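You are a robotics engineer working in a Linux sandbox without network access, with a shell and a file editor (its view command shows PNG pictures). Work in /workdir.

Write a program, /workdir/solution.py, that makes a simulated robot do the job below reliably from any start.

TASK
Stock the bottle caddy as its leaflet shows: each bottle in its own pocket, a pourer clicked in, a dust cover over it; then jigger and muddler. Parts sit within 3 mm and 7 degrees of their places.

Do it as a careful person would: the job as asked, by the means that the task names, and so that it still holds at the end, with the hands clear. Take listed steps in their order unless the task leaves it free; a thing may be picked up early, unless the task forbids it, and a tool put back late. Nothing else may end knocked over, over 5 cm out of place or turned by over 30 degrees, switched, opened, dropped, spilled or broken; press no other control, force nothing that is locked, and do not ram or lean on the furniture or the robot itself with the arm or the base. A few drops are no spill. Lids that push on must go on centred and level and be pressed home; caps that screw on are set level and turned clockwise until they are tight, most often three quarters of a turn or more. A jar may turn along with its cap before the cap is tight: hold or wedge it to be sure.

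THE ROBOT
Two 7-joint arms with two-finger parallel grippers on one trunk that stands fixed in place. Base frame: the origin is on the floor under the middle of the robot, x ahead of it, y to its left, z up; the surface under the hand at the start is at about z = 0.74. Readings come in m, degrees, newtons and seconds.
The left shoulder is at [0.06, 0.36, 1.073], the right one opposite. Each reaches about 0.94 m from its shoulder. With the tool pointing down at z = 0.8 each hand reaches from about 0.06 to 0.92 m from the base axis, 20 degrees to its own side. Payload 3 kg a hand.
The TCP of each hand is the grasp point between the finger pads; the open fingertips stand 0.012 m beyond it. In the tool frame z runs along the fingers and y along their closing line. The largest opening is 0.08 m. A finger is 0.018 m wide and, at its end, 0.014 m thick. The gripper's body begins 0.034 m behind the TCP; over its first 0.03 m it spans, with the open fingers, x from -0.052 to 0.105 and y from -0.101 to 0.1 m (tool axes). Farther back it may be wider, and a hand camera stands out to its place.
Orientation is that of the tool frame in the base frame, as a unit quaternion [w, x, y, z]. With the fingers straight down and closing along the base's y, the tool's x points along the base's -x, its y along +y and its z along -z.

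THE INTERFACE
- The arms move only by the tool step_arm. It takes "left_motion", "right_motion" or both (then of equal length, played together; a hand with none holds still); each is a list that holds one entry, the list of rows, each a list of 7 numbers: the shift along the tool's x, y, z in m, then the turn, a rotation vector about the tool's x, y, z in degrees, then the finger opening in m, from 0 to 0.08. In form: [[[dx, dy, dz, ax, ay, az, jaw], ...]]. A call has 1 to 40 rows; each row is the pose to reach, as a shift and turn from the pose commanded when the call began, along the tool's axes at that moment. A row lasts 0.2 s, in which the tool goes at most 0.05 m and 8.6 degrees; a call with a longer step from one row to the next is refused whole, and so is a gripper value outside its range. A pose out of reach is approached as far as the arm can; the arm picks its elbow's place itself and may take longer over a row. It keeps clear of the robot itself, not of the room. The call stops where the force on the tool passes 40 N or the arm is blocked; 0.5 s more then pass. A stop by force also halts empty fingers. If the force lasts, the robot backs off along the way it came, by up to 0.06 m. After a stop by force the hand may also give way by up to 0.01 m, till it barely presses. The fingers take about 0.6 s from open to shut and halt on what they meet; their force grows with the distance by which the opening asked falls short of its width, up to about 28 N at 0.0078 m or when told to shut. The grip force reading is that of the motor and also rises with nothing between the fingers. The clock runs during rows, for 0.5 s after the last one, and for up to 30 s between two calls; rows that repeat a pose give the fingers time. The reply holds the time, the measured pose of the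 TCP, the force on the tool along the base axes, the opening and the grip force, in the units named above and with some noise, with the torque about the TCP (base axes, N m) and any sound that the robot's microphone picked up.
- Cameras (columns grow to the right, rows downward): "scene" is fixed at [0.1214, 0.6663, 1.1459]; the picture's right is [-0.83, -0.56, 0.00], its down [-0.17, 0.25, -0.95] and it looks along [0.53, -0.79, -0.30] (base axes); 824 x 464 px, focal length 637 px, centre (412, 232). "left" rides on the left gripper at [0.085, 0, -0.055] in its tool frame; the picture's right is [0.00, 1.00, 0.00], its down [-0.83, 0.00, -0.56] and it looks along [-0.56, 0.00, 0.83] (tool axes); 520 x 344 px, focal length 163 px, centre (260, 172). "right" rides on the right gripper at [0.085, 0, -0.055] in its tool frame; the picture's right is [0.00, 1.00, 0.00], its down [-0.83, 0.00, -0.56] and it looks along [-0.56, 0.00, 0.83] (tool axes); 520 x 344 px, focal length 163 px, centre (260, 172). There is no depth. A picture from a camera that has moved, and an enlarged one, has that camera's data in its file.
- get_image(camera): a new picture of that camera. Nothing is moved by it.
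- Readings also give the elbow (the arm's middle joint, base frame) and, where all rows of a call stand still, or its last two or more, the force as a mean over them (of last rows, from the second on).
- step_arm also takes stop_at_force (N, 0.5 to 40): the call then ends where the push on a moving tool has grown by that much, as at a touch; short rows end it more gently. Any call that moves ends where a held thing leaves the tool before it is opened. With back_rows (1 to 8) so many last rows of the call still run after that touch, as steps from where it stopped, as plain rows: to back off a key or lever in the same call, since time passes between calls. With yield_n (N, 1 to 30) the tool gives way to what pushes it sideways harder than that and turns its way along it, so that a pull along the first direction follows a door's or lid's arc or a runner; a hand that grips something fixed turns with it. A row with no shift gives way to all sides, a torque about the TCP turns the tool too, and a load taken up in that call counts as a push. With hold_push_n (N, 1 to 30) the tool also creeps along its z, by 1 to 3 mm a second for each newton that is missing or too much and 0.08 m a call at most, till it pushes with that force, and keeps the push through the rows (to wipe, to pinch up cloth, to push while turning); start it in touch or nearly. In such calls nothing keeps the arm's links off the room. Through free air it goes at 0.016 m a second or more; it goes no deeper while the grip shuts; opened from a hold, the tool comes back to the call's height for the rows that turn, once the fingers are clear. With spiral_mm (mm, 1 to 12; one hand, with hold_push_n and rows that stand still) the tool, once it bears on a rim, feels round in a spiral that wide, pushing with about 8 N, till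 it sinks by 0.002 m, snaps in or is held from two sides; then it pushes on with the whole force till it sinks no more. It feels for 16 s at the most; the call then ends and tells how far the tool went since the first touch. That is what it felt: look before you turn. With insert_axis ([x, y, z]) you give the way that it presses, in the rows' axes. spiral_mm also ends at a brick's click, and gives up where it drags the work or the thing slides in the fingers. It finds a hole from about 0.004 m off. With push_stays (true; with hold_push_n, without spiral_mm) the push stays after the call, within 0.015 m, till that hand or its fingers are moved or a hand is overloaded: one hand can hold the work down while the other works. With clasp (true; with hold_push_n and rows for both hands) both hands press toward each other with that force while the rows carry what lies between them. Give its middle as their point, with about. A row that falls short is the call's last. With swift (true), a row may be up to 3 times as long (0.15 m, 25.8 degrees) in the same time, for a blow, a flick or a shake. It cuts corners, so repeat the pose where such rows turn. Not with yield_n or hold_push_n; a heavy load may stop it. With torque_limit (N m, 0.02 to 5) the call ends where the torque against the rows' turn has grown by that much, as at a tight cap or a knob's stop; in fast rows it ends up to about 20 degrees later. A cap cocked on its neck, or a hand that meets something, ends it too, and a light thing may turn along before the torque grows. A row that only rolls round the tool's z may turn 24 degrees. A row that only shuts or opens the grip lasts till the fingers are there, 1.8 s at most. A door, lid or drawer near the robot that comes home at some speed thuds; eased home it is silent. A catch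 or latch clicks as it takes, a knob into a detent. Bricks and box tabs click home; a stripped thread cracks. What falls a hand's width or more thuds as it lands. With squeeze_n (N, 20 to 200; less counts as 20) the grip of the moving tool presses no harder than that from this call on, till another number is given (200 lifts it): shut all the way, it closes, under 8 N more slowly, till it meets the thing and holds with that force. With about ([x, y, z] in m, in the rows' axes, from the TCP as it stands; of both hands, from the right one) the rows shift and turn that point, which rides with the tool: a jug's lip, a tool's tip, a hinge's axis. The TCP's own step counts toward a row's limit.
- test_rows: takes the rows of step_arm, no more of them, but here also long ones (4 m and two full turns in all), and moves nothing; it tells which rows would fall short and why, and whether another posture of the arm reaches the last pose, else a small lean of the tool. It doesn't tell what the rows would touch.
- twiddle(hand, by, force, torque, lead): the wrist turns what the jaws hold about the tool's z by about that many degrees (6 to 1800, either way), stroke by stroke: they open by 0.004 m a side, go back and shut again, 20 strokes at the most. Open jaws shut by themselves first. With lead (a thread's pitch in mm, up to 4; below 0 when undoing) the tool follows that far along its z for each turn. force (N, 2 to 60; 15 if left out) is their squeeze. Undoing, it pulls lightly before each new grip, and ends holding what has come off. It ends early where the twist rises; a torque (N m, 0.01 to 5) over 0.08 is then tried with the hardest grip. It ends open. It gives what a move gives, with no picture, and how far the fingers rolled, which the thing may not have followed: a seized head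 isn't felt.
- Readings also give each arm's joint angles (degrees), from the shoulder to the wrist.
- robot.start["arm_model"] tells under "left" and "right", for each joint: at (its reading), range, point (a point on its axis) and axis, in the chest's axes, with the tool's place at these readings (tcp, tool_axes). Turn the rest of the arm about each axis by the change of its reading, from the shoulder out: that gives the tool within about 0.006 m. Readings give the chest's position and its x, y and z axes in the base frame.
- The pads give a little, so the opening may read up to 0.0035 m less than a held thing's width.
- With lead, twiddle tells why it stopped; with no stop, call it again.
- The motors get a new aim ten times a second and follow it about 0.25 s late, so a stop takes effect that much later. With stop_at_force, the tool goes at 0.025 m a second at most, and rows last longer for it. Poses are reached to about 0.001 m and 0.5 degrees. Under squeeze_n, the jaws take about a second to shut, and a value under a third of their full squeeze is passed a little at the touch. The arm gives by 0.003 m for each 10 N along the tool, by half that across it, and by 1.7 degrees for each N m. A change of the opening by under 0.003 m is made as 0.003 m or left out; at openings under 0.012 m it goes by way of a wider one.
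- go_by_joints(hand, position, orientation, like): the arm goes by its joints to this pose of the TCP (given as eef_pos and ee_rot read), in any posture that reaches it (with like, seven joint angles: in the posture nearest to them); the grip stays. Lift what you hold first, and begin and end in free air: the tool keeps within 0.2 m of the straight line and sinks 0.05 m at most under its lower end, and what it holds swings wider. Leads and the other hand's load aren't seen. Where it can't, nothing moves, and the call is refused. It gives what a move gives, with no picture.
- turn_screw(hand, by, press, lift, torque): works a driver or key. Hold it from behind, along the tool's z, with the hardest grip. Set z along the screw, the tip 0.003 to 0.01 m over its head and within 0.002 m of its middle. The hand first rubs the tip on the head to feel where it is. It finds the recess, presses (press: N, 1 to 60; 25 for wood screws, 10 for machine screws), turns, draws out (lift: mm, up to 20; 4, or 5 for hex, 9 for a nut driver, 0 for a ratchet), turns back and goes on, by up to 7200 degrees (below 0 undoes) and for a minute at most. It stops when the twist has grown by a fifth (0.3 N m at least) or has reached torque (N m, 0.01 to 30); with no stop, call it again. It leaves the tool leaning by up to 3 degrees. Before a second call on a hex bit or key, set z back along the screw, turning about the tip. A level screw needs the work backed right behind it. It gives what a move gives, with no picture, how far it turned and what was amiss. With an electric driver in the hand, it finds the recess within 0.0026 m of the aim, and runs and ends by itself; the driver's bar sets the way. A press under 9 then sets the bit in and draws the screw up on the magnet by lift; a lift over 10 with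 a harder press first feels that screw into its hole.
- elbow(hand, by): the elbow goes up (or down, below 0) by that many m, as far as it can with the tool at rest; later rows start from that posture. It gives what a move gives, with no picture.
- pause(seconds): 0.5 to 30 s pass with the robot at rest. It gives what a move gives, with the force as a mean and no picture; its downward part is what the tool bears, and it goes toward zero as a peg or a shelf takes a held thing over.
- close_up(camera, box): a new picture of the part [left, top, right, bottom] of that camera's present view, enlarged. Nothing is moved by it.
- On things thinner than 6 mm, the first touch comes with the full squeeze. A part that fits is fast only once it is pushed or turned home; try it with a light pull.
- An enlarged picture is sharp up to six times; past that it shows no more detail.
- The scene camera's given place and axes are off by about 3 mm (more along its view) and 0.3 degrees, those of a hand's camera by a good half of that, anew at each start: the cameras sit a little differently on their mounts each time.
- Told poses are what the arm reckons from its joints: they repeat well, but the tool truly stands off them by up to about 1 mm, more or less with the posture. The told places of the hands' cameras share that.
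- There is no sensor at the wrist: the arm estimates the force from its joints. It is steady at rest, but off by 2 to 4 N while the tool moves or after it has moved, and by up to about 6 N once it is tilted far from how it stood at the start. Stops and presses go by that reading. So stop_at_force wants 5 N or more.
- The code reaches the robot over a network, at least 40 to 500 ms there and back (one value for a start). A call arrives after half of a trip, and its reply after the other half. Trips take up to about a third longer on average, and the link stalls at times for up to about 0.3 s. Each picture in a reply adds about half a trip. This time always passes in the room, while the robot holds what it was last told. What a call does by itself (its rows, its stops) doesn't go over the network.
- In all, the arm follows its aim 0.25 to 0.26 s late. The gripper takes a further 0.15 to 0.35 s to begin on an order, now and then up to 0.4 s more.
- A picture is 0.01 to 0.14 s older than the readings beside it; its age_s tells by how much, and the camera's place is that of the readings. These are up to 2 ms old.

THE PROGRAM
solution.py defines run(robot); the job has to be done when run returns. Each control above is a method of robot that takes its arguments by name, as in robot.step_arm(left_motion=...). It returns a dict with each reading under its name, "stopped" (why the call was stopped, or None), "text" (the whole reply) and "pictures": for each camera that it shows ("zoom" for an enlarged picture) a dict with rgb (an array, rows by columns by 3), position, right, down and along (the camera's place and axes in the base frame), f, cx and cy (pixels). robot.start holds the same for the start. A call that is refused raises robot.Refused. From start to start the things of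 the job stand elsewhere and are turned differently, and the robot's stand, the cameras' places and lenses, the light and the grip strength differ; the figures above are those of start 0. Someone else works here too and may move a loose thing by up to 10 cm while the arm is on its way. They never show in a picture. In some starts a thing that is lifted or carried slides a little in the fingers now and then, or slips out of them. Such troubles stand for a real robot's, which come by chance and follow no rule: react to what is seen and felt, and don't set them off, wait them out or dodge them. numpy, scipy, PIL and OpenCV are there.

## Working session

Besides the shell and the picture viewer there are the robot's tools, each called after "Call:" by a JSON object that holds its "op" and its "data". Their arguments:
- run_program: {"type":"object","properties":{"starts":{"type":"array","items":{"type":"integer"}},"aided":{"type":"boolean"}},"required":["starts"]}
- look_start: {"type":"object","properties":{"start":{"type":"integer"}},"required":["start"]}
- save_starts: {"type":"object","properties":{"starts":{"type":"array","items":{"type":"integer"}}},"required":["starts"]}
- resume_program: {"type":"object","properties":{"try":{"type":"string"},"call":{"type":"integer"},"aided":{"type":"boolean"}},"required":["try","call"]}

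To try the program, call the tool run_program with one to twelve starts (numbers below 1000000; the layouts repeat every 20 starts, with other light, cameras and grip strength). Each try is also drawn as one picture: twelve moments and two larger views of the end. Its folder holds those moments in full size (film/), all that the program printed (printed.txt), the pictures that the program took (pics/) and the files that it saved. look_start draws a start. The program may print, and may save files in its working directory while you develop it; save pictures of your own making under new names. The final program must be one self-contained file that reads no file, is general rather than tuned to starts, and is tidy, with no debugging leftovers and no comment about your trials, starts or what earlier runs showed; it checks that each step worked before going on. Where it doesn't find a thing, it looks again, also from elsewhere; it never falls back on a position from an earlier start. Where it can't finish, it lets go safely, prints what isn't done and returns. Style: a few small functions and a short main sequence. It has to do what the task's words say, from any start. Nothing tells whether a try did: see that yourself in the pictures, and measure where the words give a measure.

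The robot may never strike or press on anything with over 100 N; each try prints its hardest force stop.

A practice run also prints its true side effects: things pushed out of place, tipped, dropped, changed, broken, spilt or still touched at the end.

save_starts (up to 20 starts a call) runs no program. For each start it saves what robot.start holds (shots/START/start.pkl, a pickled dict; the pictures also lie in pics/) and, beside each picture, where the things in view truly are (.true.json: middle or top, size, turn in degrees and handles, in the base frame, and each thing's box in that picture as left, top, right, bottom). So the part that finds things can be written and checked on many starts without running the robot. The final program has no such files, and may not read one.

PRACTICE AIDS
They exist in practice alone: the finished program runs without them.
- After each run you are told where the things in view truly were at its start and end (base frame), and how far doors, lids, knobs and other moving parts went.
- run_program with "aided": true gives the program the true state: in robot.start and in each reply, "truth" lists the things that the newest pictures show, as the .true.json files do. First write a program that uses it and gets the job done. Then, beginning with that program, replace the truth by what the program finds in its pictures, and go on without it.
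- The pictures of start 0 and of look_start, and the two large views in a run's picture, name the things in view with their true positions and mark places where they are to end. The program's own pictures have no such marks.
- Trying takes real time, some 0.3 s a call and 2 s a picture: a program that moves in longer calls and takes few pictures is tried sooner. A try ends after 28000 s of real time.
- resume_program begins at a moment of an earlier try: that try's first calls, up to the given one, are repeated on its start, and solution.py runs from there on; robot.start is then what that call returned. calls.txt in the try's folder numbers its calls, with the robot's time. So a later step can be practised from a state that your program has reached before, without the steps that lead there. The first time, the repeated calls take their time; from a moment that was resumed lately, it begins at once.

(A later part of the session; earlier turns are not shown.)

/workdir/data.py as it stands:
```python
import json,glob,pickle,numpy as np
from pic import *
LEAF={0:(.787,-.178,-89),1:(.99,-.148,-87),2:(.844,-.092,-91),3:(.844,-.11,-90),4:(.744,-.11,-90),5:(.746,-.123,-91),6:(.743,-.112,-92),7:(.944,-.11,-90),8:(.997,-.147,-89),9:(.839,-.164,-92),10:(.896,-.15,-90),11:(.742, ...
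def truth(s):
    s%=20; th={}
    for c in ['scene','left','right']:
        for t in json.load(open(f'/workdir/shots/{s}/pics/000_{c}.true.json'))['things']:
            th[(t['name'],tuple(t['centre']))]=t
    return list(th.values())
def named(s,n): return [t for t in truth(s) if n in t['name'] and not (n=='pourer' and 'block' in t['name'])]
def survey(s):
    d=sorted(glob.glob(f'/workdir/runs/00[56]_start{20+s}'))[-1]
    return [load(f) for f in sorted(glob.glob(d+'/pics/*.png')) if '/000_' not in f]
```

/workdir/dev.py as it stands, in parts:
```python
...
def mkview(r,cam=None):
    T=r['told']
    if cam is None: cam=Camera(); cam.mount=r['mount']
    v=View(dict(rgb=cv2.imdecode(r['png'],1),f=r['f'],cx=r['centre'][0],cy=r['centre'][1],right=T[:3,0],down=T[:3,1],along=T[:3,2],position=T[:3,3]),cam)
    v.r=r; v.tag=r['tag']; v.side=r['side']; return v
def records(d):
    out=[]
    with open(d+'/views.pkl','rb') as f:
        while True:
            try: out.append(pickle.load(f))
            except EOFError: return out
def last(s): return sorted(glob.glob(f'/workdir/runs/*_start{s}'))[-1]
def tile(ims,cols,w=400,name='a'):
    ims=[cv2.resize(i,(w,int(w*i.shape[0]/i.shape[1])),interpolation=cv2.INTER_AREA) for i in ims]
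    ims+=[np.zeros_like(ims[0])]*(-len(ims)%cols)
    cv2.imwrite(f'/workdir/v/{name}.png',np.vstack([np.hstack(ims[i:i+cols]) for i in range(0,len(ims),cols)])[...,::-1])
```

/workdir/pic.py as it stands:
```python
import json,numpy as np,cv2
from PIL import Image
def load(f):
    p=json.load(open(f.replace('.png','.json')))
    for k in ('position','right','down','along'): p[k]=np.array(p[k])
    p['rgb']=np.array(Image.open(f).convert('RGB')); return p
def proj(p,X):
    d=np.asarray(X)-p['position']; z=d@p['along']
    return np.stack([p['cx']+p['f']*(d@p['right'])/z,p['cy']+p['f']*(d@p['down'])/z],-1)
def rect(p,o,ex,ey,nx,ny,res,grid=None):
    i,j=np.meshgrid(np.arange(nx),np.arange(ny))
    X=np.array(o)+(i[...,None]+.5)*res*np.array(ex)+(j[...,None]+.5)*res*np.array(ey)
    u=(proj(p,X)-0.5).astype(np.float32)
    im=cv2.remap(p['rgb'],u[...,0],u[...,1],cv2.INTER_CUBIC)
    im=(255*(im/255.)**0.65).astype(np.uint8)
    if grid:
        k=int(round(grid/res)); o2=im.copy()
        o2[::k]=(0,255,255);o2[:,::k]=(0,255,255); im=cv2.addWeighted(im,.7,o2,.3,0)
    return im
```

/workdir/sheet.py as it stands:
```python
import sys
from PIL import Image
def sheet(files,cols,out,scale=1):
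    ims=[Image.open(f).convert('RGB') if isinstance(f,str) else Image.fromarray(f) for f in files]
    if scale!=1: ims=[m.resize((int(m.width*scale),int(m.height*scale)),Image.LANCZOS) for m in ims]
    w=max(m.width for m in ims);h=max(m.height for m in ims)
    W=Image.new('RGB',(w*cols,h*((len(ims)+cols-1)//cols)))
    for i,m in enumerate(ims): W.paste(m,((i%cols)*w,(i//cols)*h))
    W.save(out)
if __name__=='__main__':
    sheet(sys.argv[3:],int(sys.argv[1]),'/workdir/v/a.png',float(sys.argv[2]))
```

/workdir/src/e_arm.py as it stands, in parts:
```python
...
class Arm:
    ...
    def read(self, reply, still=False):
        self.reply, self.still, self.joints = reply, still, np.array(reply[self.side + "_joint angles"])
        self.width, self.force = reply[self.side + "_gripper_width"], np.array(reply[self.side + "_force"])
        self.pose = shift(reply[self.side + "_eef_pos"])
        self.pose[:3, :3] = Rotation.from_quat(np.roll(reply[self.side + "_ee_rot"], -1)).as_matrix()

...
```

Call:
{"op": "run_program", "data": {"starts": [161,164,170,171,172,173], "aided": true}}

```text
start 161: the program ran to its end; ended at 2777 s after 1684 calls; force stops 0; side effects: bc pourer on the floor; picture: runs/028_start161/film.png
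truly, at the start (base frame, m): bottle caddy middle [0.792, -0.16, 0.765], turned -90.0 degrees; white rum bottle middle [0.925, 0.165, 0.82], turned -104.0 degrees; dust cover middle [0.662, -0.06, 0.77], turned 165.0 degrees; cacao liqueur bottle middle [0.724, 0.059, 0.82], turned -50.0 degrees; dust cover middle [0.677, -0.147, 0.77], turned 56.0 degrees; banana liqueur bottle middle [0.595, 0.128, 0.82], turned -84.0 degrees; dust cover middle [0.627, -0.413, 0.77], turned 4.0 degrees; blue curacao bottle middle [0.62, 0.054, 0.82], turned 180.0 degrees; dust cover middle [0.598, -0.16, 0.77], turned -88.0 degrees; brass jigger middle [0.611, -0.326, 0.777], turned 26.0 degrees; beech muddler middle [0.851, -0.435, 0.817], turned -88.0 degrees; pourer middle [0.872, -0.529, 0.752], turned 85.0 degrees; pourer middle [0.664, -0.501, 0.752], turned -56.0 degrees; pourer middle [0.942, -0.412, 0.752], turned -158.0 degrees; pourer middle [0.684, -0.289, 0.752], turned -109.0 degrees; cream charger middle [0.66, 0.28, 0.782], turned -90.0 degrees
truly, at the end (base frame, m): bottle caddy middle [0.792, -0.16, 0.765], turned -90.0 degrees; white rum bottle middle [0.83, -0.048, 0.836], turned -149.0 degrees; dust cover middle [0.662, -0.06, 0.77], turned 165.0 degrees; cacao liqueur bottle middle [0.83, -0.123, 0.836], turned -6.0 degrees; dust cover middle [0.772, 0.122, 0.77], turned 56.0 degrees; banana liqueur bottle middle [0.83, -0.196, 0.836], turned -85.0 degrees; dust cover middle [0.627, -0.413, 0.77], turned 4.0 degrees; blue curacao bottle middle [0.831, -0.27, 0.836], turned -60.0 degrees; dust cover middle [0.598, -0.16, 0.77], turned -88.0 degrees; brass jigger middle [0.611, -0.326, 0.777], turned 26.0 degrees; beech muddler middle [0.63, 0.082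, 0.808], turned -89.0 degrees; pourer middle [0.83, -0.196, 0.931], turned -90.0 degrees; pourer middle [0.83, -0.048, 0.931], turned -90.0 degrees; pourer middle [0.378, 0.216, 0.013], turned -5.0 degrees; pourer middle [0.83, -0.123, 0.931], turned -90.0 degrees
Stopped: the pourer or a thing near it is gone. Not done: pourer for the curacao, cover for the rum, cover for the cacao, cover for the banana, cover for the curacao, jigger, muddler

start 164: the program ran to its end; ended at 1167 s after 668 calls; force stops 0; side effects: none; picture: runs/028_start164/film.png
truly, at the start (base frame, m): bottle caddy middle [0.546, -0.111, 0.765], turned -89.0 degrees; white rum bottle middle [0.542, 0.113, 0.82], turned 10.0 degrees; dust cover middle [0.448, 0.16, 0.77], turned 2.0 degrees; cacao liqueur bottle middle [0.649, 0.148, 0.82], turned 163.0 degrees; dust cover middle [0.419, -0.186, 0.77], turned 179.0 degrees; banana liqueur bottle middle [0.547, 0.223, 0.82], turned -12.0 degrees; dust cover middle [0.382, -0.343, 0.77], turned 152.0 degrees; blue curacao bottle middle [0.348, -0.188, 0.82], turned 169.0 degrees; dust cover middle [0.565, -0.443, 0.77], turned -164.0 degrees; brass jigger middle [0.364, 0.18, 0.777], turned 104.0 degrees; beech muddler middle [0.589, -0.35, 0.817], turned -94.0 degrees; pourer middle [0.412, -0.044, 0.752], turned -44.0 degrees; pourer middle [0.445, -0.13, 0.752], turned -130.0 degrees; pourer middle [0.449, -0.448, 0.752], turned -166.0 degrees; pourer middle [0.663, -0.431, 0.752], turned 172.0 degrees; pourer drying block middle [0.529, -0.346, 0.76], turned -94.0 degrees
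truly, at the end (base frame, m): bottle caddy middle [0.546, -0.111, 0.765], turned -89.0 degrees; white rum bottle middle [0.584, 0.0, 0.836], turned 9.0 degrees; dust cover middle [0.584, 0.0, 0.946], turned 107.0 degrees; cacao liqueur bottle middle [0.584, -0.074, 0.836], turned 38.0 degrees; dust cover middle [0.584, -0.074, 0.946], turned -137.0 degrees; banana liqueur bottle middle [0.585, -0.148, 0.836], turned -132.0 degrees; dust cover middle [0.586, -0.222, 0.946], turned 106.0 degrees; blue curacao bottle middle [0.586, -0.222, 0.836], turned -160.0 degrees; dust cover middle [0.585, -0.147, 0.946], turned -150.0 degrees; brass jigger middle [0.5, -0.037, 0.793], turned 105.0 degrees; beech muddler middle [0.501, -0.185, 0.824], turned -123.0 degrees; pourer middle [0.584, 0.0, 0.931], turned -91.0 degrees; pourer middle [0.586, -0.222, 0.931], turned -90.0 degrees; pourer middle [0.584, -0.074, 0.931], turned -89.0 degrees; charger sleeve middle [0.4, 0.42, 0.77], turned -90.0 degrees; white nozzle middle [0.39, 0.495, 0.751], turned -90.0 degrees

start 170: the program ran to its end; ended at 1345 s after 763 calls; force stops 0; side effects: none; picture: runs/028_start170/film.png
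truly, at the start (base frame, m): bottle caddy middle [0.692, -0.16, 0.765], turned -90.0 degrees; white rum bottle middle [0.567, 0.042, 0.82], turned 46.0 degrees; dust cover middle [0.479, -0.283, 0.77], turned 92.0 degrees; cacao liqueur bottle middle [0.71, 0.053, 0.82], turned 70.0 degrees; dust cover middle [0.529, -0.459, 0.77], turned 116.0 degrees; banana liqueur bottle middle [0.566, -0.187, 0.82], turned -20.0 degrees; dust cover middle [0.539, -0.088, 0.77], turned 72.0 degrees; blue curacao bottle middle [0.695, 0.168, 0.82], turned 77.0 degrees; dust cover middle [0.652, -0.53, 0.77], turned 151.0 degrees; brass jigger middle [0.572, 0.131, 0.777], turned -68.0 degrees; beech muddler middle [0.744, -0.407, 0.817], turned -78.0 degrees; pourer middle [0.473, -0.522, 0.752], turned 94.0 degrees; pourer middle [0.541, -0.35, 0.752], turned -58.0 degrees; pourer middle [0.738, -0.498, 0.752], turned 143.0 degrees; pourer middle [0.58, -0.277, 0.752], turned 1.0 degrees; pourer drying block middle [0.685, -0.42, 0.76], turned -78.0 degrees
truly, at the end (base frame, m): bottle caddy middle [0.692, -0.16, 0.765], turned -90.0 degrees; white rum bottle middle [0.731, -0.049, 0.836], turned 46.0 degrees; dust cover middle [0.731, -0.197, 0.946], turned 121.0 degrees; cacao liqueur bottle middle [0.731, -0.123, 0.836], turned 70.0 degrees; dust cover middle [0.731, -0.124, 0.946], turned -109.0 degrees; banana liqueur bottle middle [0.731, -0.197, 0.836], turned -21.0 degrees; dust cover middle [0.731, -0.048, 0.946], turned -152.0 degrees; blue curacao bottle middle [0.731, -0.271, 0.836], turned 92.0 degrees; dust cover middle [0.731, -0.272, 0.946], turned -90.0 degrees; brass jigger middle [0.647, -0.086, 0.793], turned -68.0 degrees; beech muddler middle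 [0.646, -0.234, 0.824], turned -123.0 degrees; pourer middle [0.731, -0.197, 0.931], turned -90.0 degrees; pourer middle [0.731, -0.049, 0.931], turned -90.0 degrees; pourer middle [0.731, -0.271, 0.931], turned -90.0 degrees; pourer middle [0.731, -0.123, 0.931], turned -91.0 degrees

start 171: the program ran to its end; ended at 3118 s after 1917 calls; force stops 0; side effects: none; picture: runs/028_start171/film.png
truly, at the start (base frame, m): bottle caddy middle [0.527, -0.103, 0.765], turned -85.0 degrees; white rum bottle middle [0.404, 0.216, 0.82], turned -67.0 degrees; dust cover middle [0.412, 0.132, 0.77], turned 172.0 degrees; cacao liqueur bottle middle [0.496, 0.182, 0.82], turned -63.0 degrees; dust cover middle [0.645, -0.368, 0.77], turned 38.0 degrees; banana liqueur bottle middle [0.587, 0.135, 0.82], turned -179.0 degrees; dust cover middle [0.352, -0.134, 0.77], turned 37.0 degrees; blue curacao bottle middle [0.495, 0.104, 0.82], turned -74.0 degrees; dust cover middle [0.528, -0.465, 0.77], turned 53.0 degrees; brass jigger middle [0.388, 0.024, 0.777], turned 147.0 degrees; beech muddler middle [0.578, -0.362, 0.817], turned -86.0 degrees; pourer middle [0.323, -0.037, 0.752], turned 121.0 degrees; pourer middle [0.326, -0.313, 0.752], turned 77.0 degrees; pourer middle [0.396, -0.397, 0.752], turned 31.0 degrees; pourer middle [0.343, -0.438, 0.752], turned 101.0 degrees; pourer drying block middle [0.518, -0.366, 0.76], turned -86.0 degrees
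truly, at the end (base frame, m): 
Stopped: the cover does not go into its place. Not done: cover for the cacao, cover for the banana, cover for the curacao, jigger, muddler

start 172: the program ran to its end; ended at 2207 s after 1151 calls; force stops 0; side effects: none; picture: runs/028_start172/film.png
truly, at the start (base frame, m): bottle caddy middle [0.599, -0.074, 0.765], turned -91.0 degrees; white rum bottle middle [0.701, 0.237, 0.82], turned 82.0 degrees; dust cover middle [0.439, -0.374, 0.77], turned 72.0 degrees; cacao liqueur bottle middle [0.482, 0.115, 0.82], turned 180.0 degrees; dust cover middle [0.716, -0.146, 0.77], turned 88.0 degrees; banana liqueur bottle middle [0.535, 0.241, 0.82], turned -32.0 degrees; dust cover middle [0.526, -0.462, 0.77], turned -102.0 degrees; blue curacao bottle middle [0.669, 0.149, 0.82], turned -163.0 degrees; dust cover middle [0.461, -0.153, 0.77], turned -133.0 degrees; brass jigger middle [0.456, 0.019, 0.777], turned 63.0 degrees; beech muddler middle [0.688, -0.348, 0.817], turned -86.0 degrees; pourer middle [0.674, -0.469, 0.752], turned -75.0 degrees; pourer middle [0.657, -0.266, 0.75], turned 138.0 degrees; pourer middle [0.592, -0.448, 0.752], turned 92.0 degrees; pourer middle [0.521, -0.31, 0.752], turned 66.0 degrees; pourer drying block middle [0.628, -0.352, 0.76], turned -86.0 degrees
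truly, at the end (base frame, m): bottle caddy middle [0.599, -0.074, 0.765], turned -91.0 degrees; white rum bottle middle [0.639, 0.037, 0.836], turned -39.0 degrees; dust cover middle [0.636, -0.185, 0.946], turned -47.0 degrees; cacao liqueur bottle middle [0.639, -0.036, 0.836], turned 179.0 degrees; dust cover middle [0.639, -0.036, 0.946], turned 132.0 degrees; banana liqueur bottle middle [0.638, -0.111, 0.836], turned -33.0 degrees; dust cover middle [0.637, -0.111, 0.946], turned -93.0 degrees; blue curacao bottle middle [0.636, -0.185, 0.836], turned -99.0 degrees; dust cover middle [0.639, 0.036, 0.946], turned -104.0 degrees; brass jigger middle [0.555, 0.002, 0.793], turned 68.0 degrees; beech muddler middle [0.554, -0.147, 0.824], turned -87.0 degrees; pourer middle [0.639, 0.037, 0.931], turned -91.0 degrees; pourer middle [0.636, -0.185, 0.931], turned -91.0 degrees; pourer middle [0.638, -0.111, 0.931], turned -93.0 degrees; charger sleeve middle [0.5, 0.42, 0.77], turned -90.0 degrees; white nozzle middle [0.49, 0.495, 0.751], turned -90.0 degrees

start 173: the program ran to its end; ended at 4199 s after 2218 calls; force stops 0; side effects: none; picture: runs/028_start173/film.png
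truly, at the start (base frame, m): bottle caddy middle [0.683, -0.107, 0.765], turned -91.0 degrees; white rum bottle middle [0.617, 0.175, 0.82], turned 14.0 degrees; dust cover middle [0.563, -0.183, 0.77], turned 177.0 degrees; cacao liqueur bottle middle [0.53, 0.18, 0.82], turned -92.0 degrees; dust cover middle [0.542, -0.03, 0.77], turned -179.0 degrees; banana liqueur bottle middle [0.819, 0.202, 0.82], turned -37.0 degrees; dust cover middle [0.537, -0.424, 0.77], turned -144.0 degrees; blue curacao bottle middle [0.534, -0.108, 0.82], turned 22.0 degrees; dust cover middle [0.626, -0.483, 0.77], turned -54.0 degrees; brass jigger middle [0.538, 0.055, 0.777], turned -29.0 degrees; beech muddler middle [0.748, -0.346, 0.817], turned -90.0 degrees; pourer middle [0.462, -0.244, 0.752], turned -49.0 degrees; pourer middle [0.602, -0.294, 0.754], turned -135.0 degrees; pourer middle [0.782, -0.427, 0.75], turned -28.0 degrees; pourer middle [0.463, -0.411, 0.752], turned 88.0 degrees; pourer drying block middle [0.688, -0.346, 0.76], turned -90.0 degrees
truly, at the end (base frame, m): bottle caddy middle [0.683, -0.107, 0.765], turned -91.0 degrees; white rum bottle middle [0.724, 0.002, 0.836], turned -106.0 degrees; dust cover middle [0.723, -0.072, 0.946], turned -139.0 degrees; cacao liqueur bottle middle [0.723, -0.071, 0.836], turned -94.0 degrees; dust cover middle [0.724, 0.002, 0.946], turned -165.0 degrees; banana liqueur bottle middle [0.721, -0.146, 0.836], turned -82.0 degrees; dust cover middle [0.721, -0.145, 0.946], turned -98.0 degrees; blue curacao bottle middle [0.719, -0.22, 0.836], turned 21.0 degrees; dust cover middle [0.719, -0.22, 0.946], turned 170.0 degrees; brass jigger middle [0.64, -0.033, 0.793], turned -29.0 degrees; beech muddler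 middle [0.748, -0.346, 0.817], turned -90.0 degrees
Stopped: no way to take the muddler. Not done: muddler
```

```bash
cd /workdir && python3 sum.py 28 > o1.txt; wc o1.txt; awk '/^161:/,/END/' o1.txt | cut -c1-200 | head -90
```

```text
  205  2114 12899 o1.txt
161: baR15 cuR0 caL45
     spot 0.05 e[-31.3 -22.1 -56.0] tilt90.0/0
     trouble 421 Lost('the cacao or a thing near it is gone') caR15 ruL45 poR15,r30,r45* poR30
     recaddy 0.25 e[1.3 2.4 -0.0] tilt0.0/0,r15,r30* (mudw22)R15
     MOVED 696 beech muddler [0.63 0.082 0.808] by 562 tilt 0 (pouw25++)R15
     MOVED 719 pourer [ 0.57 -0.014 0.753] by 4 tilt 90
     MOVED 720 pourer [0.57 0.022 0.753] by 36 tilt 90
     spot 0.03 e[1.3 -26.6 -0.5] tilt90.2/90 yaw-7/-90
     trouble 728 Lost('the pourer or a thing near it is gone') poR45,r0,r0* (pouw30++)R26
     MOVED 864 pourer [ 0.947 -0.422 0.752] by 11 tilt 91
     ! 872 step_arm heard: thud
     MOVED 872 pourer [0.376 0.193 0.093] by 709 tilt 143
     ! 873 step_arm heard: thud
     MOVED 873 pourer [0.39 0.215 0.013] by 84 tilt 90
     MOVED 874 pourer [0.378 0.216 0.013] by 12 tilt 90
     spot 0.05 e[-276.1 28.3 -178.6] tilt90.5/0 yaw-177/-90
     trouble 882 Lost('the pourer or a thing near it is gone') (covw32)L15
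     MOVED 1076 dust cover [0.772 0.122 0.77 ] by 213 tilt 0 (pouw39++)R29
     spot 0.08 e[-42.7 -22.5 -162.4] tilt91.6/0 yaw-93/-90 (pouw39)R7
     spot 0.10 e[-107.1 14.2 -162.5] tilt90.8/0 yaw-58/-90
     trouble 1113 Lost('the pourer or a thing near it is gone') poR15
     spot 0.05 e[-321.9 149.2 -178.6] tilt90.5/0 yaw174/-90
     trouble 1176 Lost('the pourer or a thing near it is gone') poR15
     spot 0.05 e[-98.5 27.2 -162.8] tilt91.1/0 yaw169/-90
     trouble 1329 Lost('the pourer or a thing near it is gone')
     trouble 1375 Lost('no way to take the pourer') (pouw39)R0
     spot 0.07 e[-99.8 47.6 -178.5] tilt89.4/0 yaw-3/-90
     trouble 1528 Lost('the pourer or a thing near it is gone') (pouw39+)L0
     spot 0.10 e[-99.6 41.5 -178.6] tilt89.5/0 yaw2/-90
     trouble 1680 Lost('the pourer or a thing near it is gone')
     END calls 1684 clock 2777.3 real 2388 MB 420
```

```bash
cd /workdir && awk '/^161:/,/END/{next}1' o1.txt | cut -c1-170
```

```text
171: ruR0 cuR0
     load 0.33 e[-0.2 2.4 0.4] tilt0.2/0 slid [-0.5 -0.1 -1.1] [ 0. -0. -0.]
     recaddy 0.24 e[-2.0 1.0 0.0] tilt0.0/0 caR0 baR0
     load 0.34 e[-0.4 0.9 0.5] tilt0.3/0 slid [ 0.2 -0.3 4.6] [ 0. -0. 0.] (pouw29)L15
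     spot 0.28 e[-0.4 1.8 -0.2] tilt94.0/90 yaw121/121
     MOVED 186 pourer [ 0.32 -0.036 0.753] by 3 tilt 90 poL32,l0,r0* (pouw25)R15
     spot 0.27 e[-2.1 -0.5 -0.6] tilt90.1/90 yaw-135/135 poL30
     ! 306 step_arm stopped in row 10 (left hand): the held thing left the tool; the commanded pose is now the measured one heard: thud
     MOVED 306 pourer [0.527 0.183 0.762] by 14 tilt 85
     trouble 306 Trouble('the left arm was stopped on its way: stopped in row 10 (left hand): the held thing left the tool; the commanded pose is now the measured one')
     MOVED 307 pourer [0.546 0.195 0.753] by 24 tilt 90
     MOVED 308 pourer [0.554 0.187 0.753] by 11 tilt 90
     MOVED 309 pourer [0.574 0.168 0.753] by 28 tilt 90
     MOVED 311 pourer [0.572 0.17 0.753] by 3 tilt 90 poL15
     ! 362 step_arm stopped in row 4 (left hand): the held thing left the tool; the commanded pose is now the measured one
     trouble 362 Lost('the pourer did not come along') poR45,r0,r0* (pouw39)R45
     MOVED 483 pourer [ 0.388 -0.363 0.753] by 35 tilt 90
     MOVED 484 pourer [ 0.386 -0.362 0.753] by 2 tilt 90
     spot 0.04 e[-56.7 54.5 -0.4] tilt89.7/90 yaw-111/171
     MOVED 486 pourer [ 0.384 -0.362 0.753] by 2 tilt 90
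     trouble 494 Lost('the pourer or a thing near it is gone') (pouw25)R30
     spot 0.34 e[-0.8 2.4 -0.4] tilt89.9/90 yaw-99/171
     ! 556 step_arm heard: thud
     MOVED 556 pourer [0.622 0.254 0.755] by 95 tilt 86
     MOVED 557 pourer [0.715 0.301 0.753] by 104 tilt 90
     MOVED 558 pourer [0.716 0.299 0.753] by 2 tilt 90
     spot 0.03 e[-186.6 -112.4 -0.5] tilt90.1/90 yaw-8/-65
     trouble 572 Lost('the pourer or a thing near it is gone') poL30
     ! 631 step_arm stopped in row 15 (left hand): the held thing left the tool; the commanded pose is now the measured one heard: thud
     MOVED 631 pourer [0.758 0.308 0.778] by 50 tilt 26
     trouble 631 Trouble('the left arm was stopped on its way: stopped in row 15 (left hand): the held thing left the tool; the commanded pose is now the measured one')
     MOVED 632 pourer [0.815 0.319 0.753] by 63 tilt 90
     MOVED 634 pourer [0.816 0.318 0.752] by 2 tilt 90 (pouw39)R30
     MOVED 698 pourer [0.519 0.178 0.753] by 3 tilt 90
     MOVED 699 pourer [0.517 0.211 0.753] by 31 tilt 90
     spot 0.07 e[7.4 -27.8 -0.6] tilt89.9/90 yaw162/-87
     trouble 708 Lost('the pourer or a thing near it is gone') (pouw39)L30
     MOVED 766 pourer [0.604 0.096 0.755] by 78 tilt 81
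     MOVED 767 pourer [0.581 0.066 0.752] by 38 tilt 90
     spot 0.02 e[-62.4 102.7 0.4] tilt90.4/90 yaw-8/51
     trouble 780 Lost('the pourer or a thing near it is gone') (pouw19)L44
     ! 835 step_arm stopped in row 5 (left hand): the held thing left the tool; the commanded pose is now the measured one
     trouble 835 Lost('the pourer did not come along') (pouw25)L19
     spot 0.17 e[-2.2 -1.1 -2.4] tilt90.1/77 yaw-153/-49 poL31,r0,r0* (pouw39)R0
     spot 0.08 e[-99.4 -79.9 -163.2] tilt92.5/0 yaw-71/-86
     trouble 1022 Lost('the pourer or a thing near it is gone') (pouw30)L15
     spot 0.26 e[-2.1 2.4 0.9] tilt92.0/90 yaw141/51
     MOVED 1077 pourer [0.583 0.066 0.753] by 2 tilt 90
     MOVED 1085 pourer [0.507 0.173 0.753] by 2 tilt 90
     spot 0.11 e[1.9 -4.3 -0.1] tilt89.6/90 yaw-154/-75
     trouble 1094 Lost('the pourer or a thing near it is gone') poR15
     spot 0.30 e[-1.1 0.4 -0.6] tilt93.8/90 yaw15/-75
     load 0.19 e[0.1 0.5 0.6] tilt0.2/4 yaw135/139 slid [-0. -0. -0.] [ 0. -0. -0.]
     recaddy 0.21 e[2.5 1.1 0.0] tilt0.0/0,r0,r0* coL0
     ! 1223 step_arm stopped in row 11 (left hand): the held thing left the tool; the commanded pose is now the measured one heard: thud, thud
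     MOVED 1223 dust cover [0.324 0.071 0.772] by 107 tilt 177
     trouble 1223 Trouble('the left arm was stopped on its way: stopped in row 11 (left hand): the held thing left the tool; the commanded pose is now the measured one')
     MOVED 1224 dust cover [0.324 0.073 0.77 ] by 3 tilt 180 coR0
     spot 0.48 e[-2.0 -0.2 -0.3] tilt0.0/0 coR0
     lower 52.2 F [-3. -0. 1.] stop
     load 0.35 e[-1.5 2.1 0.0] tilt0.0/179 slid [ 0.1 0.1 -0.3] [ 0. -0. 0.]
     lower 52.2 F [-3. -1. 2.] stop
     lower 51.7 F [-1. 1. -2.] stop
     trouble 1333 Trouble('the cover does not go into its place')
     MOVED 1341 dust cover [0.322 0.073 0.77 ] by 2 tilt 180 coR15
     lower 51.9 F [-1. -1. -0.] stop
     load 0.25 e[-0.3 1.1 1.8] tilt4.6/176 slid [ 2.6 0.4 -1.5] [ 0. -4.5 -0. ]
     lower 54.3 F [-3. 1. -1.] stop
     lower 53.9 F [-1. -2. -1.] stop
     trouble 1428 Trouble('the cover does not go into its place')
     lower 2.8 F [-2. -1. 8.] coR15
     MOVED 1492 dust cover [0.322 0.075 0.77 ] by 2 tilt 180
     load 0.33 e[-1.2 2.0 0.6] tilt0.2/180 slid [-0.3 -0.1 -1. ] [-0. -0. -0.]
     lower 52.4 F [-2. 2. -0.] stop
     load 0.33 e[-1.2 2.4 0.2] tilt0.1/177 slid [-0.3 -0.6 -1. ] [0. 0. 0.]
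     lower 52.0 F [-1. 1. -1.] stop
     load 0.30 e[-0.7 1.5 0.4] tilt0.1/176 slid [ 0.5 0.3 -2.5] [-0. 0. 0.]
     lower 52.6 F [-1. -1. -1.] stop
     trouble 1522 Trouble('the cover does not go into its place') coR30
     lower 54.0 F [-1. 1. 1.] stop
     lower 54.2 F [-1. -0. 1.] stop
     load 0.33 e[-0.6 0.2 2.1] tilt0.2/179 slid [ 0.2 -0.1 -0. ] [-0. 0. 0.]
     lower 54.1 F [-0. 0. -0.] stop
     trouble 1618 Trouble('the cover does not go into its place')
     lower 2.8 F [-5. 0. 8.] coR0
     load 0.35 e[-1.4 2.2 1.1] tilt0.1/180 slid [-0.4 -0.2 -1.5] [-0. 0. 0.]
     lower 52.6 F [-3. 1. 0.] stop
     lower 52.9 F [-3. 1. 2.] stop
     lower 52.9 F [-2. -2. -0.] stop
     trouble 1712 Trouble('the cover does not go into its place') coR15
     lower 53.1 F [-2. 0. -0.] stop
     lower 53.1 F [-2. -0. -1.] stop
     lower 53.3 F [-1. 1. 0.] stop
     trouble 1809 Trouble('the cover does not go into its place') coL15
     lower 54.0 F [-1. 0. 1.] stop
     lower 54.0 F [2. 0. 1.] stop
     lower 54.0 F [-1. 0. -0.] stop
     trouble 1903 Trouble('the cover does not go into its place')
     END calls 1917 clock 3118.3 real 3171 MB 415
172: (covw32)R0
     MOVED 99 dust cover [0.581 0.153 0.77 ] by 328 tilt 0 caR0 baL0 cuR15 ruL0 poR15
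     load 0.22 e[-1.6 1.0 -0.8] tilt0.1/4 yaw-30/150 slid [-0.3 0.1 -0.4] [-0. -0. 0.],r0,r0* (pouw39)R30
     spot 0.25 e[0.9 1.2 -0.0] tilt93.8/90 yaw48/-43 poR19,r0,r0* (pouw29)R0
     MOVED 380 dust cover [ 0.462 -0.41 0.77 ] by 43 tilt 0
     MOVED 385 pourer [ 0.588 -0.448 0.753] by 4 tilt 90
     spot 0.02 e[71.6 17.5 -0.5] tilt90.1/90 yaw33/75 poR45,r0,r0* (pouw25++)R15
     spot 0.09 e[-2.0 -4.1 2.5] tilt90.3/107 yaw-97/137
     trouble 488 Lost('the pourer or a thing near it is gone') (pouw25)R0
     spot 0.12 e[0.7 0.2 3.2] tilt91.8/107 yaw-106/137
     trouble 549 Lost('the pourer or a thing near it is gone') (pouw25)R0
     spot 0.11 e[1.4 0.5 2.9] tilt91.0/107 yaw-110/137
     trouble 677 Lost('the pourer or a thing near it is gone') (pouw19++)R15
     spot 0.15 e[0.2 0.4 3.0] tilt91.2/107 yaw-102/137
     MOVED 807 pourer [0.457 0.124 0.753] by 35 tilt 90
     MOVED 808 pourer [0.459 0.126 0.753] by 3 tilt 90
     spot 0.05 e[11.8 17.9 -0.6] tilt90.3/90 yaw-33/46 (pouw32++)L26
     spot 0.07 e[145.2 -75.0 15.6] tilt89.2/90 yaw-164/46
     trouble 831 Lost('the pourer or a thing near it is gone') poR45,r0,r0* coL0 coR0 coR0
     ! 1006 step_arm stopped in row 6 (right hand): the held thing left the tool; the commanded pose is now the measured one
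     trouble 1006 Lost('the cover did not come along')
     MOVED 1008 dust cover [ 0.462 -0.412 0.77 ] by 2 tilt 0 coR15 coR15 jiR15 muR0
     END calls 1151 clock 2206.4 real 2001 MB 417
170: baR0 ruR0 cuR15 caR0 poR15,r0,r0* poL30,r0,r0* (pouw39+)R18
     MOVED 350 pourer [0.684 0.148 0.753] by 24 tilt 90
     MOVED 351 pourer [0.681 0.151 0.753] by 4 tilt 90
     spot 0.02 e[39.7 -24.8 -0.4] tilt89.7/90 yaw29/-41 poL15,r0,r0* (pouw9+)R15
     MOVED 458 pourer [0.711 0.165 0.753] by 32 tilt 90
     spot 0.02 e[7.1 -48.5 -0.5] tilt90.0/90 yaw-180/-90
     MOVED 460 pourer [0.711 0.162 0.753] by 3 tilt 90
     trouble 471 Lost('the pourer or a thing near it is gone') (pouw39)L30 poR30,r0,r0* coR0 coR0 coR0 coR15 jiR15 muR0
     END calls 763 clock 1344.9 real 1325 MB 420
164: cuL30 ruR0 baL0
     spot 0.41 e[1.0 -2.0 0.0] tilt0.0/0 caL0
     spot 0.35 e[0.8 -2.0 0.0] tilt0.0/0 poR45
     MOVED 191 pourer [ 0.411 -0.045 0.753] by 2 tilt 90,r0,r0* poR15,r0,r0* (pouw39)R0 poL33
     spot 0.32 e[-0.8 -1.1 -0.8] tilt93.6/90 yaw137/47
     load 0.23 e[-0.1 -2.5 -0.3] tilt0.1/4 yaw-0/178 slid [ 0. -1. 0.4] [-0. -0. -0.],r0,r0* (pouw29)R30
     MOVED 441 pourer [ 0.441 -0.131 0.752] by 4 tilt 90 poR31,r0,r0* coR0 coL0
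     spot 0.43 e[-0.6 -2.0 -0.3] tilt0.0/0 coR0 coR30 jiR15 muR0
     END calls 668 clock 1167.2 real 1194 MB 414
173: caR0 cuR0 ruL0 baL15 (pouw19)R30
     MOVED 1073 pourer [ 0.462 -0.417 0.754] by 6 tilt 89
     MOVED 1082 pourer [0.636 0.178 0.753] by 2 tilt 90
     MOVED 1083 pourer [0.609 0.206 0.753] by 39 tilt 90
     spot 0.03 e[22.1 -39.6 -0.5] tilt90.2/90 yaw-135/-46
     MOVED 1085 pourer [0.611 0.204 0.753] by 3 tilt 90 poL15,r0,r0* (pouw39)R7
     spot 0.07 e[-14.0 -22.5 2.5] tilt89.4/106 yaw-156/-28
     trouble 1340 Lost('the pourer or a thing near it is gone') poR45,r0,r0* poR15
     spot 0.26 e[0.2 -0.2 3.0] tilt88.2/106 yaw-60/-28
     load 0.18 e[-4.4 -0.1 0.6] tilt0.1/18 yaw0/171 slid [ 0.5 0.2 -2.1] [-0. -0. 0.]
     lower 10.6 F [ 0. 3. -6.] stop
     load 0.18 e[-4.0 -0.4 0.7] tilt0.1/21 yaw0/171 slid [-0. 0.1 0.1] [ 0. -0. 0.]
     lower 10.4 F [ 1. 3. -5.] stop
     load 0.18 e[-4.3 -0.1 1.0] tilt0.3/22 yaw0/171 slid [ 0.1 0. -0. ] [-0. 0. 0.]
     lower 9.8 F [ 2. 4. -5.] stop
     trouble 1494 Trouble('the pourer does not go into its place')
     lower 2.6 F [-4. 0. 4.]
     spot 0.26 e[-0.7 1.0 1.3] tilt88.2/103 yaw-53/-119 poR15,r0,r0* poR13
     spot 0.19 e[0.6 -0.9 0.5] tilt92.2/103 yaw129/-119
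     load 0.16 e[-1.4 -0.8 2.1] tilt0.3/11 yaw45/-107 slid [-0.9 0.1 -0.9] [0. 0. 0.]
     lower 12.1 F [ 1. 4. -4.] stop
     load 0.17 e[-1.2 -0.2 -1.6] tilt16.2/14 yaw45/-107 slid [ 2.1 0.1 -1.5] [-0. 16. -0.]
     trouble 1654 Trouble('the pourer hangs askew')
     lower 3.9 F [-2. 0. 4.] (pouw25)R7 poL30,r0,r0* coL0
     MOVED 1820 brass jigger [0.534 0.124 0.778] by 69 tilt 0 coR0 coR0 coR15 jiR15
     spot 0.04 e[9.4 -81.1 0.3] tilt0.0/0 jiR15
     trouble 1953 Lost('no way to take the muddler')
     trouble 1999 Lost('no way to take the muddler')
     trouble 2042 Lost('no way to take the muddler')
     trouble 2085 Lost('no way to take the muddler')
     trouble 2127 Lost('no way to take the muddler')
     trouble 2170 Lost('no way to take the muddler')
     trouble 2214 Lost('no way to take the muddler')
     END calls 2218 clock 4199.0 real 3300 MB 421
```

```bash
cd /workdir && grep -n -A22 'w30++' runs/028_start161/log.txt | cut -c1-150 | head -40; grep -n -B8 -A3 'trouble 421' runs/028_start161/log.txt | cut -c1-150
```

```text
180:#851 t1431 SHIFT>0.51,-0.02 pourer [ 0.906 -0.426] right cost23.4 w30++ tilt26
181-    spot 0.24 e[-1.7 -0.1 0.3] tilt91.9/90 yaw-157/-158
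182-  MOVED 864 pourer [ 0.947 -0.422  0.752] by 11 tilt 91
183-    closed 15.6/30
184-  ! 872 step_arm  heard: thud
185-  MOVED 872 pourer [0.376 0.193 0.093] by 709 tilt 143
186-  ! 873 step_arm  heard: thud
187-  MOVED 873 pourer [0.39  0.215 0.013] by 84 tilt 90
188-  MOVED 874 pourer [0.378 0.216 0.013] by 12 tilt 90
189-    spot 0.05 e[-276.1 28.3 -178.6] tilt90.5/0 yaw-177/-90
190-    again 0.01 pourer e[-279.7 30.2 -178.5] tilt90.0/0 yaw0/-90
191-  see pourer 0.06 MB 420
192-trouble 882 Lost('the pourer or a thing near it is gone')
193-  see caddy 0.17 [ 0.79  -0.159] MB 420
194-  see leaflet 0.22 [ 0.891 -0.15 ] MB 420
195-  see other leaflet 0.41 [0.899 0.555] MB 420
196-  see table 0.46 [ 0.491 -0.578] MB 420
197-  see block 0.37 [ 0.791 -0.436] MB 420
198-    again 0.11 cover e[1.7 -12.0 -14.0] tilt90.0/0
199-  see pourer 0.06 MB 420
200-  see pourer 0.06 MB 420
201-  see pourer 0.04 MB 420
202-    again 0.07 cover e[1.2 -11.4 -14.0] tilt90.0/0
87-    lower 2.0 F [ 1. -1.  1.] 
88-    spot 0.38 e[-0.4 0.3 0.8] tilt0.3/0
89-#401 t600 STOCK cacao [ 0.711 -0.041] left cost1.9 w25 tilt45
90-    spot 0.05 e[-31.3 -22.1 -56.0] tilt90.0/0
91-    again 0.00 pourer e[40.8 206.7 16.5] tilt90.0/90 yaw14/-109
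92-    again -0.00 cacao e[-32.0 -23.1 -56.0] tilt90.0/0
93-  see cacao 0.34 MB 420
94-  see pourer 0.07 MB 420
95:trouble 421 Lost('the cacao or a thing near it is gone')
96-  see caddy 0.18 [ 0.79  -0.159] MB 420
97-  see leaflet 0.24 [ 0.893 -0.15 ] MB 420
98-  see other leaflet 0.4 [0.899 0.555] MB 420
```

```bash
cd /workdir && grep -h 'see table' runs/028_start161/log.txt | cut -c1-40 | tr '\n' ';'; echo; head -60 runs/028_start161/log.txt | cut -c1-110; for d in runs/028_* runs/023_*; do echo $d $(grep -h 'see table' $d/log.txt | awk '{print $3"@"$5}' | tr '\n' ' '); done; cat dev.py
```

```text
  see table 0.34 [ 0.549 -0.577] MB 182;  see table 0.42 [ 0.551 -0.577] MB 310;  see table 0.46 [ 0.491 -0.578] MB 420;  see table 0.46 [ 0.452 -0.578] MB 420;  see table 0.46 [ 0.491 -0.578] MB 420;  see table 0.46 [ 0.44  -0.578] MB 420;  see table 0.41 [ 0.55  -0.577] MB 420;  see table 0.42 [ 0.55  -0.577] MB 420;  see table 0.41 [ 0.55  -0.577] MB 420;  see table 0.42 [ 0.55  -0.577] MB 420;
  see caddy 0.13 [ 0.791 -0.161] MB 182
  see leaflet 0.3 [ 0.898 -0.155] MB 182
  see other leaflet 0.4 [0.901 0.555] MB 182
  see table 0.34 [ 0.549 -0.577] MB 182
  see table 0.42 [ 0.551 -0.577] MB 310
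  see block 0.35 [ 0.791 -0.436] MB 356
  see muddler 0.21 MB 356
  see cover 0.47 0.44 0.42 0.41 MB 356
  see banana 0.19 MB 356
  see curacao 0.26 MB 356
  see cacao 0.34 MB 356
  see jigger 0.32 MB 356
  see pourer 0.19 0.17 0.15 0.05 MB 420
  see rum 0.21 MB 420
    again 0.11 pourer e[0.4 0.3 0.5] tilt90.0/90 yaw124/-56
  see pourer 0.05 MB 420
    again 0.08 pourer e[0.4 -0.1 0.5] tilt90.0/90 yaw71/-109
  see pourer 0.05 0.04 MB 420
  see pourer 0.05 0.05 MB 420
  see pourer 0.06 0.04 MB 420
  see pourer 0.05 0.04 MB 420
    again 0.11 pourer e[0.4 1.2 0.5] tilt90.0/90 yaw-94/85
  see pourer 0.08 0.05 MB 420
  see pourer 0.07 MB 420
    again 0.00 cover e[0.0 1.1 -0.3] tilt0.0/0
  see cover 0.03 MB 420
  see pourer 0.11 MB 420
    again 0.00 cacao e[-0.6 1.2 0.0] tilt0.0/0
  see cover 0.02 MB 420
  see cacao 0.13 MB 420
  see cover 0.0 MB 420
    again 0.05 pourer e[-2.8 -1.3 17.4] tilt90.0/90 yaw-91/85
  see cover 0.0 MB 420
  see pourer 0.11 MB 420
    again 0.06 pourer e[-0.9 -1.3 0.5] tilt90.0/90 yaw17/-158
  see cover 0.01 MB 420
  see pourer 0.08 MB 420
  see cover 0.01 MB 420
  see pourer 0.05 MB 420
  see cover MB 420
  see pourer 0.05 MB 420
    again 0.11 pourer e[0.4 0.2 0.5] tilt90.0/90 yaw124/-56
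  see cover 0.07 MB 420
  see pourer 0.06 MB 420
  see cover 0.11 MB 420
  see pourer 0.04 MB 420
    again 0.01 pourer e[37.7 212.2 16.5] tilt90.0/90 yaw15/-109
    again 0.02 cover e[-0.4 -13.9 -0.3] tilt0.0/0
  see cover 0.39 MB 420
  see pourer 0.04 0.04 MB 420
    again 0.00 cacao e[-47.4 -31.3 -56.0] tilt90.0/0
  see cacao 0.27 MB 420
  see pourer 0.05 0.05 MB 420
  see pourer 0.04 0.04 MB 420
    again 0.11 pourer e[0.4 1.4 0.5] tilt90.0/90 yaw-95/85
  see pourer 0.08 0.04 MB 420
  see pourer 0.08 MB 420
    again 0.00 cover e[0.3 1.2 -0.3] tilt0.0/0
  see cover 0.04 MB 420
  see pourer 0.1 MB 420
runs/028_start161 0.34@0.549 0.42@0.551 0.46@0.491 0.46@0.452 0.46@0.491 0.46@0.44 0.41@0.55 0.42@0.55 0.41@0.55 0.42@0.55
runs/028_start164 0.28@0.302 0.4@0.301
runs/028_start170 0.39@0.45 0.43@0.452 0.46@0.452
runs/028_start171 0.34@0.302 0.45@0.3 0.46@0.3 0.45@0.301 0.44@0.3 0.45@0.3 0.45@0.3 0.47@0.3 0.43@0.299 0.44@0.3 0.46@0.3 0.48@0.3 0.44@0.3 0.45@0.3 0.44@0.299 0.49@0.3 0.45@0.3 0.48@0.3 0.46@0.301
runs/028_start172 0.35@0.398 0.37@0.401 0.4@0.4 0.43@0.399 0.4@0.4 0.39@0.401 0.43@0.4
runs/028_start173 0.37@0.451 0.4@0.452 0.43@0.452 0.46@0.451 0.45@0.452 0.45@0.451 0.47@0.451 0.45@0.452 0.46@0.451 0.47@0.451 0.46@0.451
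runs/023_start120 0.35@0.35 0.42@0.351 0.47@0.291
runs/023_start123 0.33@0.399 0.34@0.4 0.46@0.351
runs/023_start125 0.24@0.299 0.4@0.301 0.44@0.301
runs/023_start127 0.37@0.496 0.33@0.501 0.41@0.392
runs/023_start128 0.35@0.549 0.43@0.552
runs/023_start139 0.28@0.306 0.38@0.302 0.41@0.302
import glob,sys,time
for f in sorted(glob.glob('/workdir/src/[a-y]_*.py')): exec(compile(open(f).read(),f,'exec'))
from data import truth,named,survey,LEAF
from pic import load
from sheet import sheet
np.set_printoptions(precision=4,suppress=True,linewidth=200)
def overlay(view,items,scale=1,crop=None,gamma=.7):
    im=(255*(view.rgb/255.)**gamma).astype(np.uint8)
    im=cv2.resize(im,None,fx=scale,fy=scale,interpolation=cv2.INTER_CUBIC)
    allp=[]
    for shape,pose in items:
        _,px,n,w=[a[0] for a in view.outline(shape,pose[None])]
        for p,nn,ww in zip(px,n,w):
            if ww>0:
                t=nn[::-1]*(1,-1)*min(ww*.2,2)
                a,b=((p-t)*scale-.5)*16,((p+t)*scale-.5)*16
                cv2.line(im,tuple(a.astype(int)),tuple(b.astype(int)),(0,255,0),1,cv2.LINE_AA,4); allp.append(p*scale)
    if crop:
        if not allp: return np.zeros((crop,crop,3),np.uint8)
        allp=np.array(allp); c=(allp.min(0)+allp.max(0))/2
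        im=cv2.getRectSubPix(im,(crop,crop),tuple(map(float,c)))
    return im
KIND={'white rum bottle':'rum','cacao liqueur bottle':'cacao','banana liqueur bottle':'banana','blue curacao bottle':'curacao','dust cover':'cover','brass jigger':'jigger','beech muddler':'muddler','bottle caddy':'caddy','pourer drying block':'block','pourer':'pourer','caddy leaflet':'leaflet'}
def true_things(s):
    out=[]
    for t in truth(s):
        k=KIND.get(t['name'])
        if not k: continue
        c=np.array(t['centre'])
        if k in('caddy','block'): P=shift(c[0],c[1],TABLE)@turn(Z,t['yaw']+90)
        elif k=='pourer' or k=='leaflet': P=shift(c)
        else: P=shift(c[0],c[1],TABLE+(.01 if k=='muddler' else 0))
        out.append((k,P))
    return out
def views_of(s):
    cams={'L':Camera(),'R':Camera()}
    return [View(p,cams[h]) for p,h in zip(survey(s),'LRRRLLR')]
import pickle
def load_views(d,cams=None,own=False):
    cams=cams or {'left':Camera(),'right':Camera()}; out=[]
    with open(d+'/views.pkl','rb') as f:
        while True:
            try: r=pickle.load(f)
            except EOFError: break
            T=r['told'].copy(); T[:3,3]=apply(r['eef'],[(.085,0,-.055)])[0]
            cam=cams[r['side']]
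            if own: cam=Camera(); cam.mount=r['mount']; cam.grey=r.get('grey')
            v=View(dict(rgb=cv2.imdecode(r['png'],1),f=r['f'],cx=r['centre'][0],cy=r['centre'][1],right=T[:3,0],down=T[:3,1],along=T[:3,2],position=T[:3,3]),cam)
            v.r=r; v.tag=r['tag']; v.side=r['side']; out.append(v)
    return out
def lying_at(x,y,z,yaw): return shift(x,y,z)@turn(Z,yaw)@turn(Y,90)
class FakeRobot:
    def __init__(self,s): self.start=pickle.load(open(f'/workdir/shots/{s%20}/start.pkl','rb'))
def load_run(d):
    s=int(d.split('start')[-1]); b=Bench(FakeRobot(s))
    th,mounts=pickle.load(open(d+'/bench.pkl','rb'))
    b.things=[Thing(k,P) for k,P in th]
    V=[]
    with open(d+'/views.pkl','rb') as f:
        while True:
            try: r=pickle.load(f)
            except EOFError: break
            V.append(mkview(r,{a.side:a.camera for a in b.arms}[r['side']]))
    for a in b.arms: a.camera.mount=mounts[a.side]
    return s,b,V
def mkview(r,cam=None):
    T=r['told']
    if cam is None: cam=Camera(); cam.mount=r['mount']
    v=View(dict(rgb=cv2.imdecode(r['png'],1),f=r['f'],cx=r['centre'][0],cy=r['centre'][1],right=T[:3,0],down=T[:3,1],along=T[:3,2],position=T[:3,3]),cam)
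    v.r=r; v.tag=r['tag']; v.side=r['side']; return v
def records(d):
    out=[]
    with open(d+'/views.pkl','rb') as f:
        while True:
            try: out.append(pickle.load(f))
            except EOFError: return out
def last(s): return sorted(glob.glob(f'/workdir/runs/*_start{s}'))[-1]
def tile(ims,cols,w=400,name='a'):
    ims=[cv2.resize(i,(w,int(w*i.shape[0]/i.shape[1])),interpolation=cv2.INTER_AREA) for i in ims]
    ims+=[np.zeros_like(ims[0])]*(-len(ims)%cols)
    cv2.imwrite(f'/workdir/v/{name}.png',np.vstack([np.hstack(ims[i:i+cols]) for i in range(0,len(ims),cols)])[...,::-1])
```

```bash
cd /workdir && export OMP_NUM_THREADS=1 OPENBLAS_NUM_THREADS=1 && cat > t38.py <<'E'
exec(open('dev.py').read())
R=records(last(int(sys.argv[1]))); idx=eval(sys.argv[2])
ims=[]
for i in idx:
    v=mkview(R[i]); im=v.rgb.copy(); cv2.putText(im,'%d n%d %s'%(i,R[i]['n'],R[i]['side'][0]),(5,20),0,.7,(255,0,255),2); ims.append(im)
print(len(R),[(i,R[i]['n']) for i in idx],ims[0].shape)
tile(ims,int(sys.argv[3]),1500//int(sys.argv[3]))
E
python3 - <<'E'
exec(open('/workdir/dev.py').read())
R=records(last(161)); print([(i,r['n'],r['tag'][:4]) for i,r in enumerate(R[:70])])
E
python3 t38.py 161 "range(34,50)" 4
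```

```text
[(0, 6, ''), (1, 10, ''), (2, 13, 'tabl'), (3, 14, 'tabl'), (4, 15, 'tabl'), (5, 18, 'tabl'), (6, 19, 'tabl'), (7, 22, 'tabl'), (8, 23, 'tabl'), (9, 24, 'tabl'), (10, 25, 'tabl'), (11, 29, 'tabl'), (12, 30, 'tabl'), (13, 31, 'tabl'), (14, 36, 'tabl'), (15, 37, 'tabl'), (16, 38, 'tabl'), (17, 42, 'tabl'), (18, 43, 'tabl'), (19, 44, 'tabl'), (20, 45, 'tabl'), (21, 46, 'tabl'), (22, 53, 'tabl'), (23, 54, 'tabl'), (24, 55, 'tabl'), (25, 58, 'tabl'), (26, 59, 'tabl'), (27, 60, 'tabl'), (28, 63, 'tabl'), (29, 64, 'tabl'), (30, 65, 'tabl'), (31, 66, 'tabl'), (32, 67, 'tabl'), (33, 71, 'tabl'), (34, 72, 'tabl'), (35, 73, 'tabl'), (36, 74, 'tabl'), (37, 79, 'tabl'), (38, 80, 'tabl'), (39, 81, 'tabl'), (40, 82, 'tabl'), (41, 90, 'rum'), (42, 96, 'rum'), (43, 100, 'pour'), (44, 104, 'pour'), (45, 107, 'pour'), (46, 110, 'pour'), (47, 113, 'pour'), (48, 117, 'pour'), (49, 122, 'pour'), (50, 125, 'pour'), (51, 132, 'pour'), (52, 138, 'pour'), (53, 142, 'pour'), (54, 146, 'pour'), (55, 149, 'pour'), (56, 154, 'pour'), (57, 160, 'pour'), (58, 164, 'pour'), (59, 167, 'caca'), (60, 171, 'caca'), (61, 178, 'cove'), (62, 183, 'cove'), (63, 187, 'pour'), (64, 191, 'pour'), (65, 197, 'pour'), (66, 201, 'pour'), (67, 204, 'pour'), (68, 208, 'pour'), (69, 215, 'pour')]
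444 [(34, 72), (35, 73), (36, 74), (37, 79), (38, 80), (39, 81), (40, 82), (41, 90), (42, 96), (43, 100), (44, 104), (45, 107), (46, 110), (47, 113), (48, 117), (49, 122)] (344, 520, 3)
```

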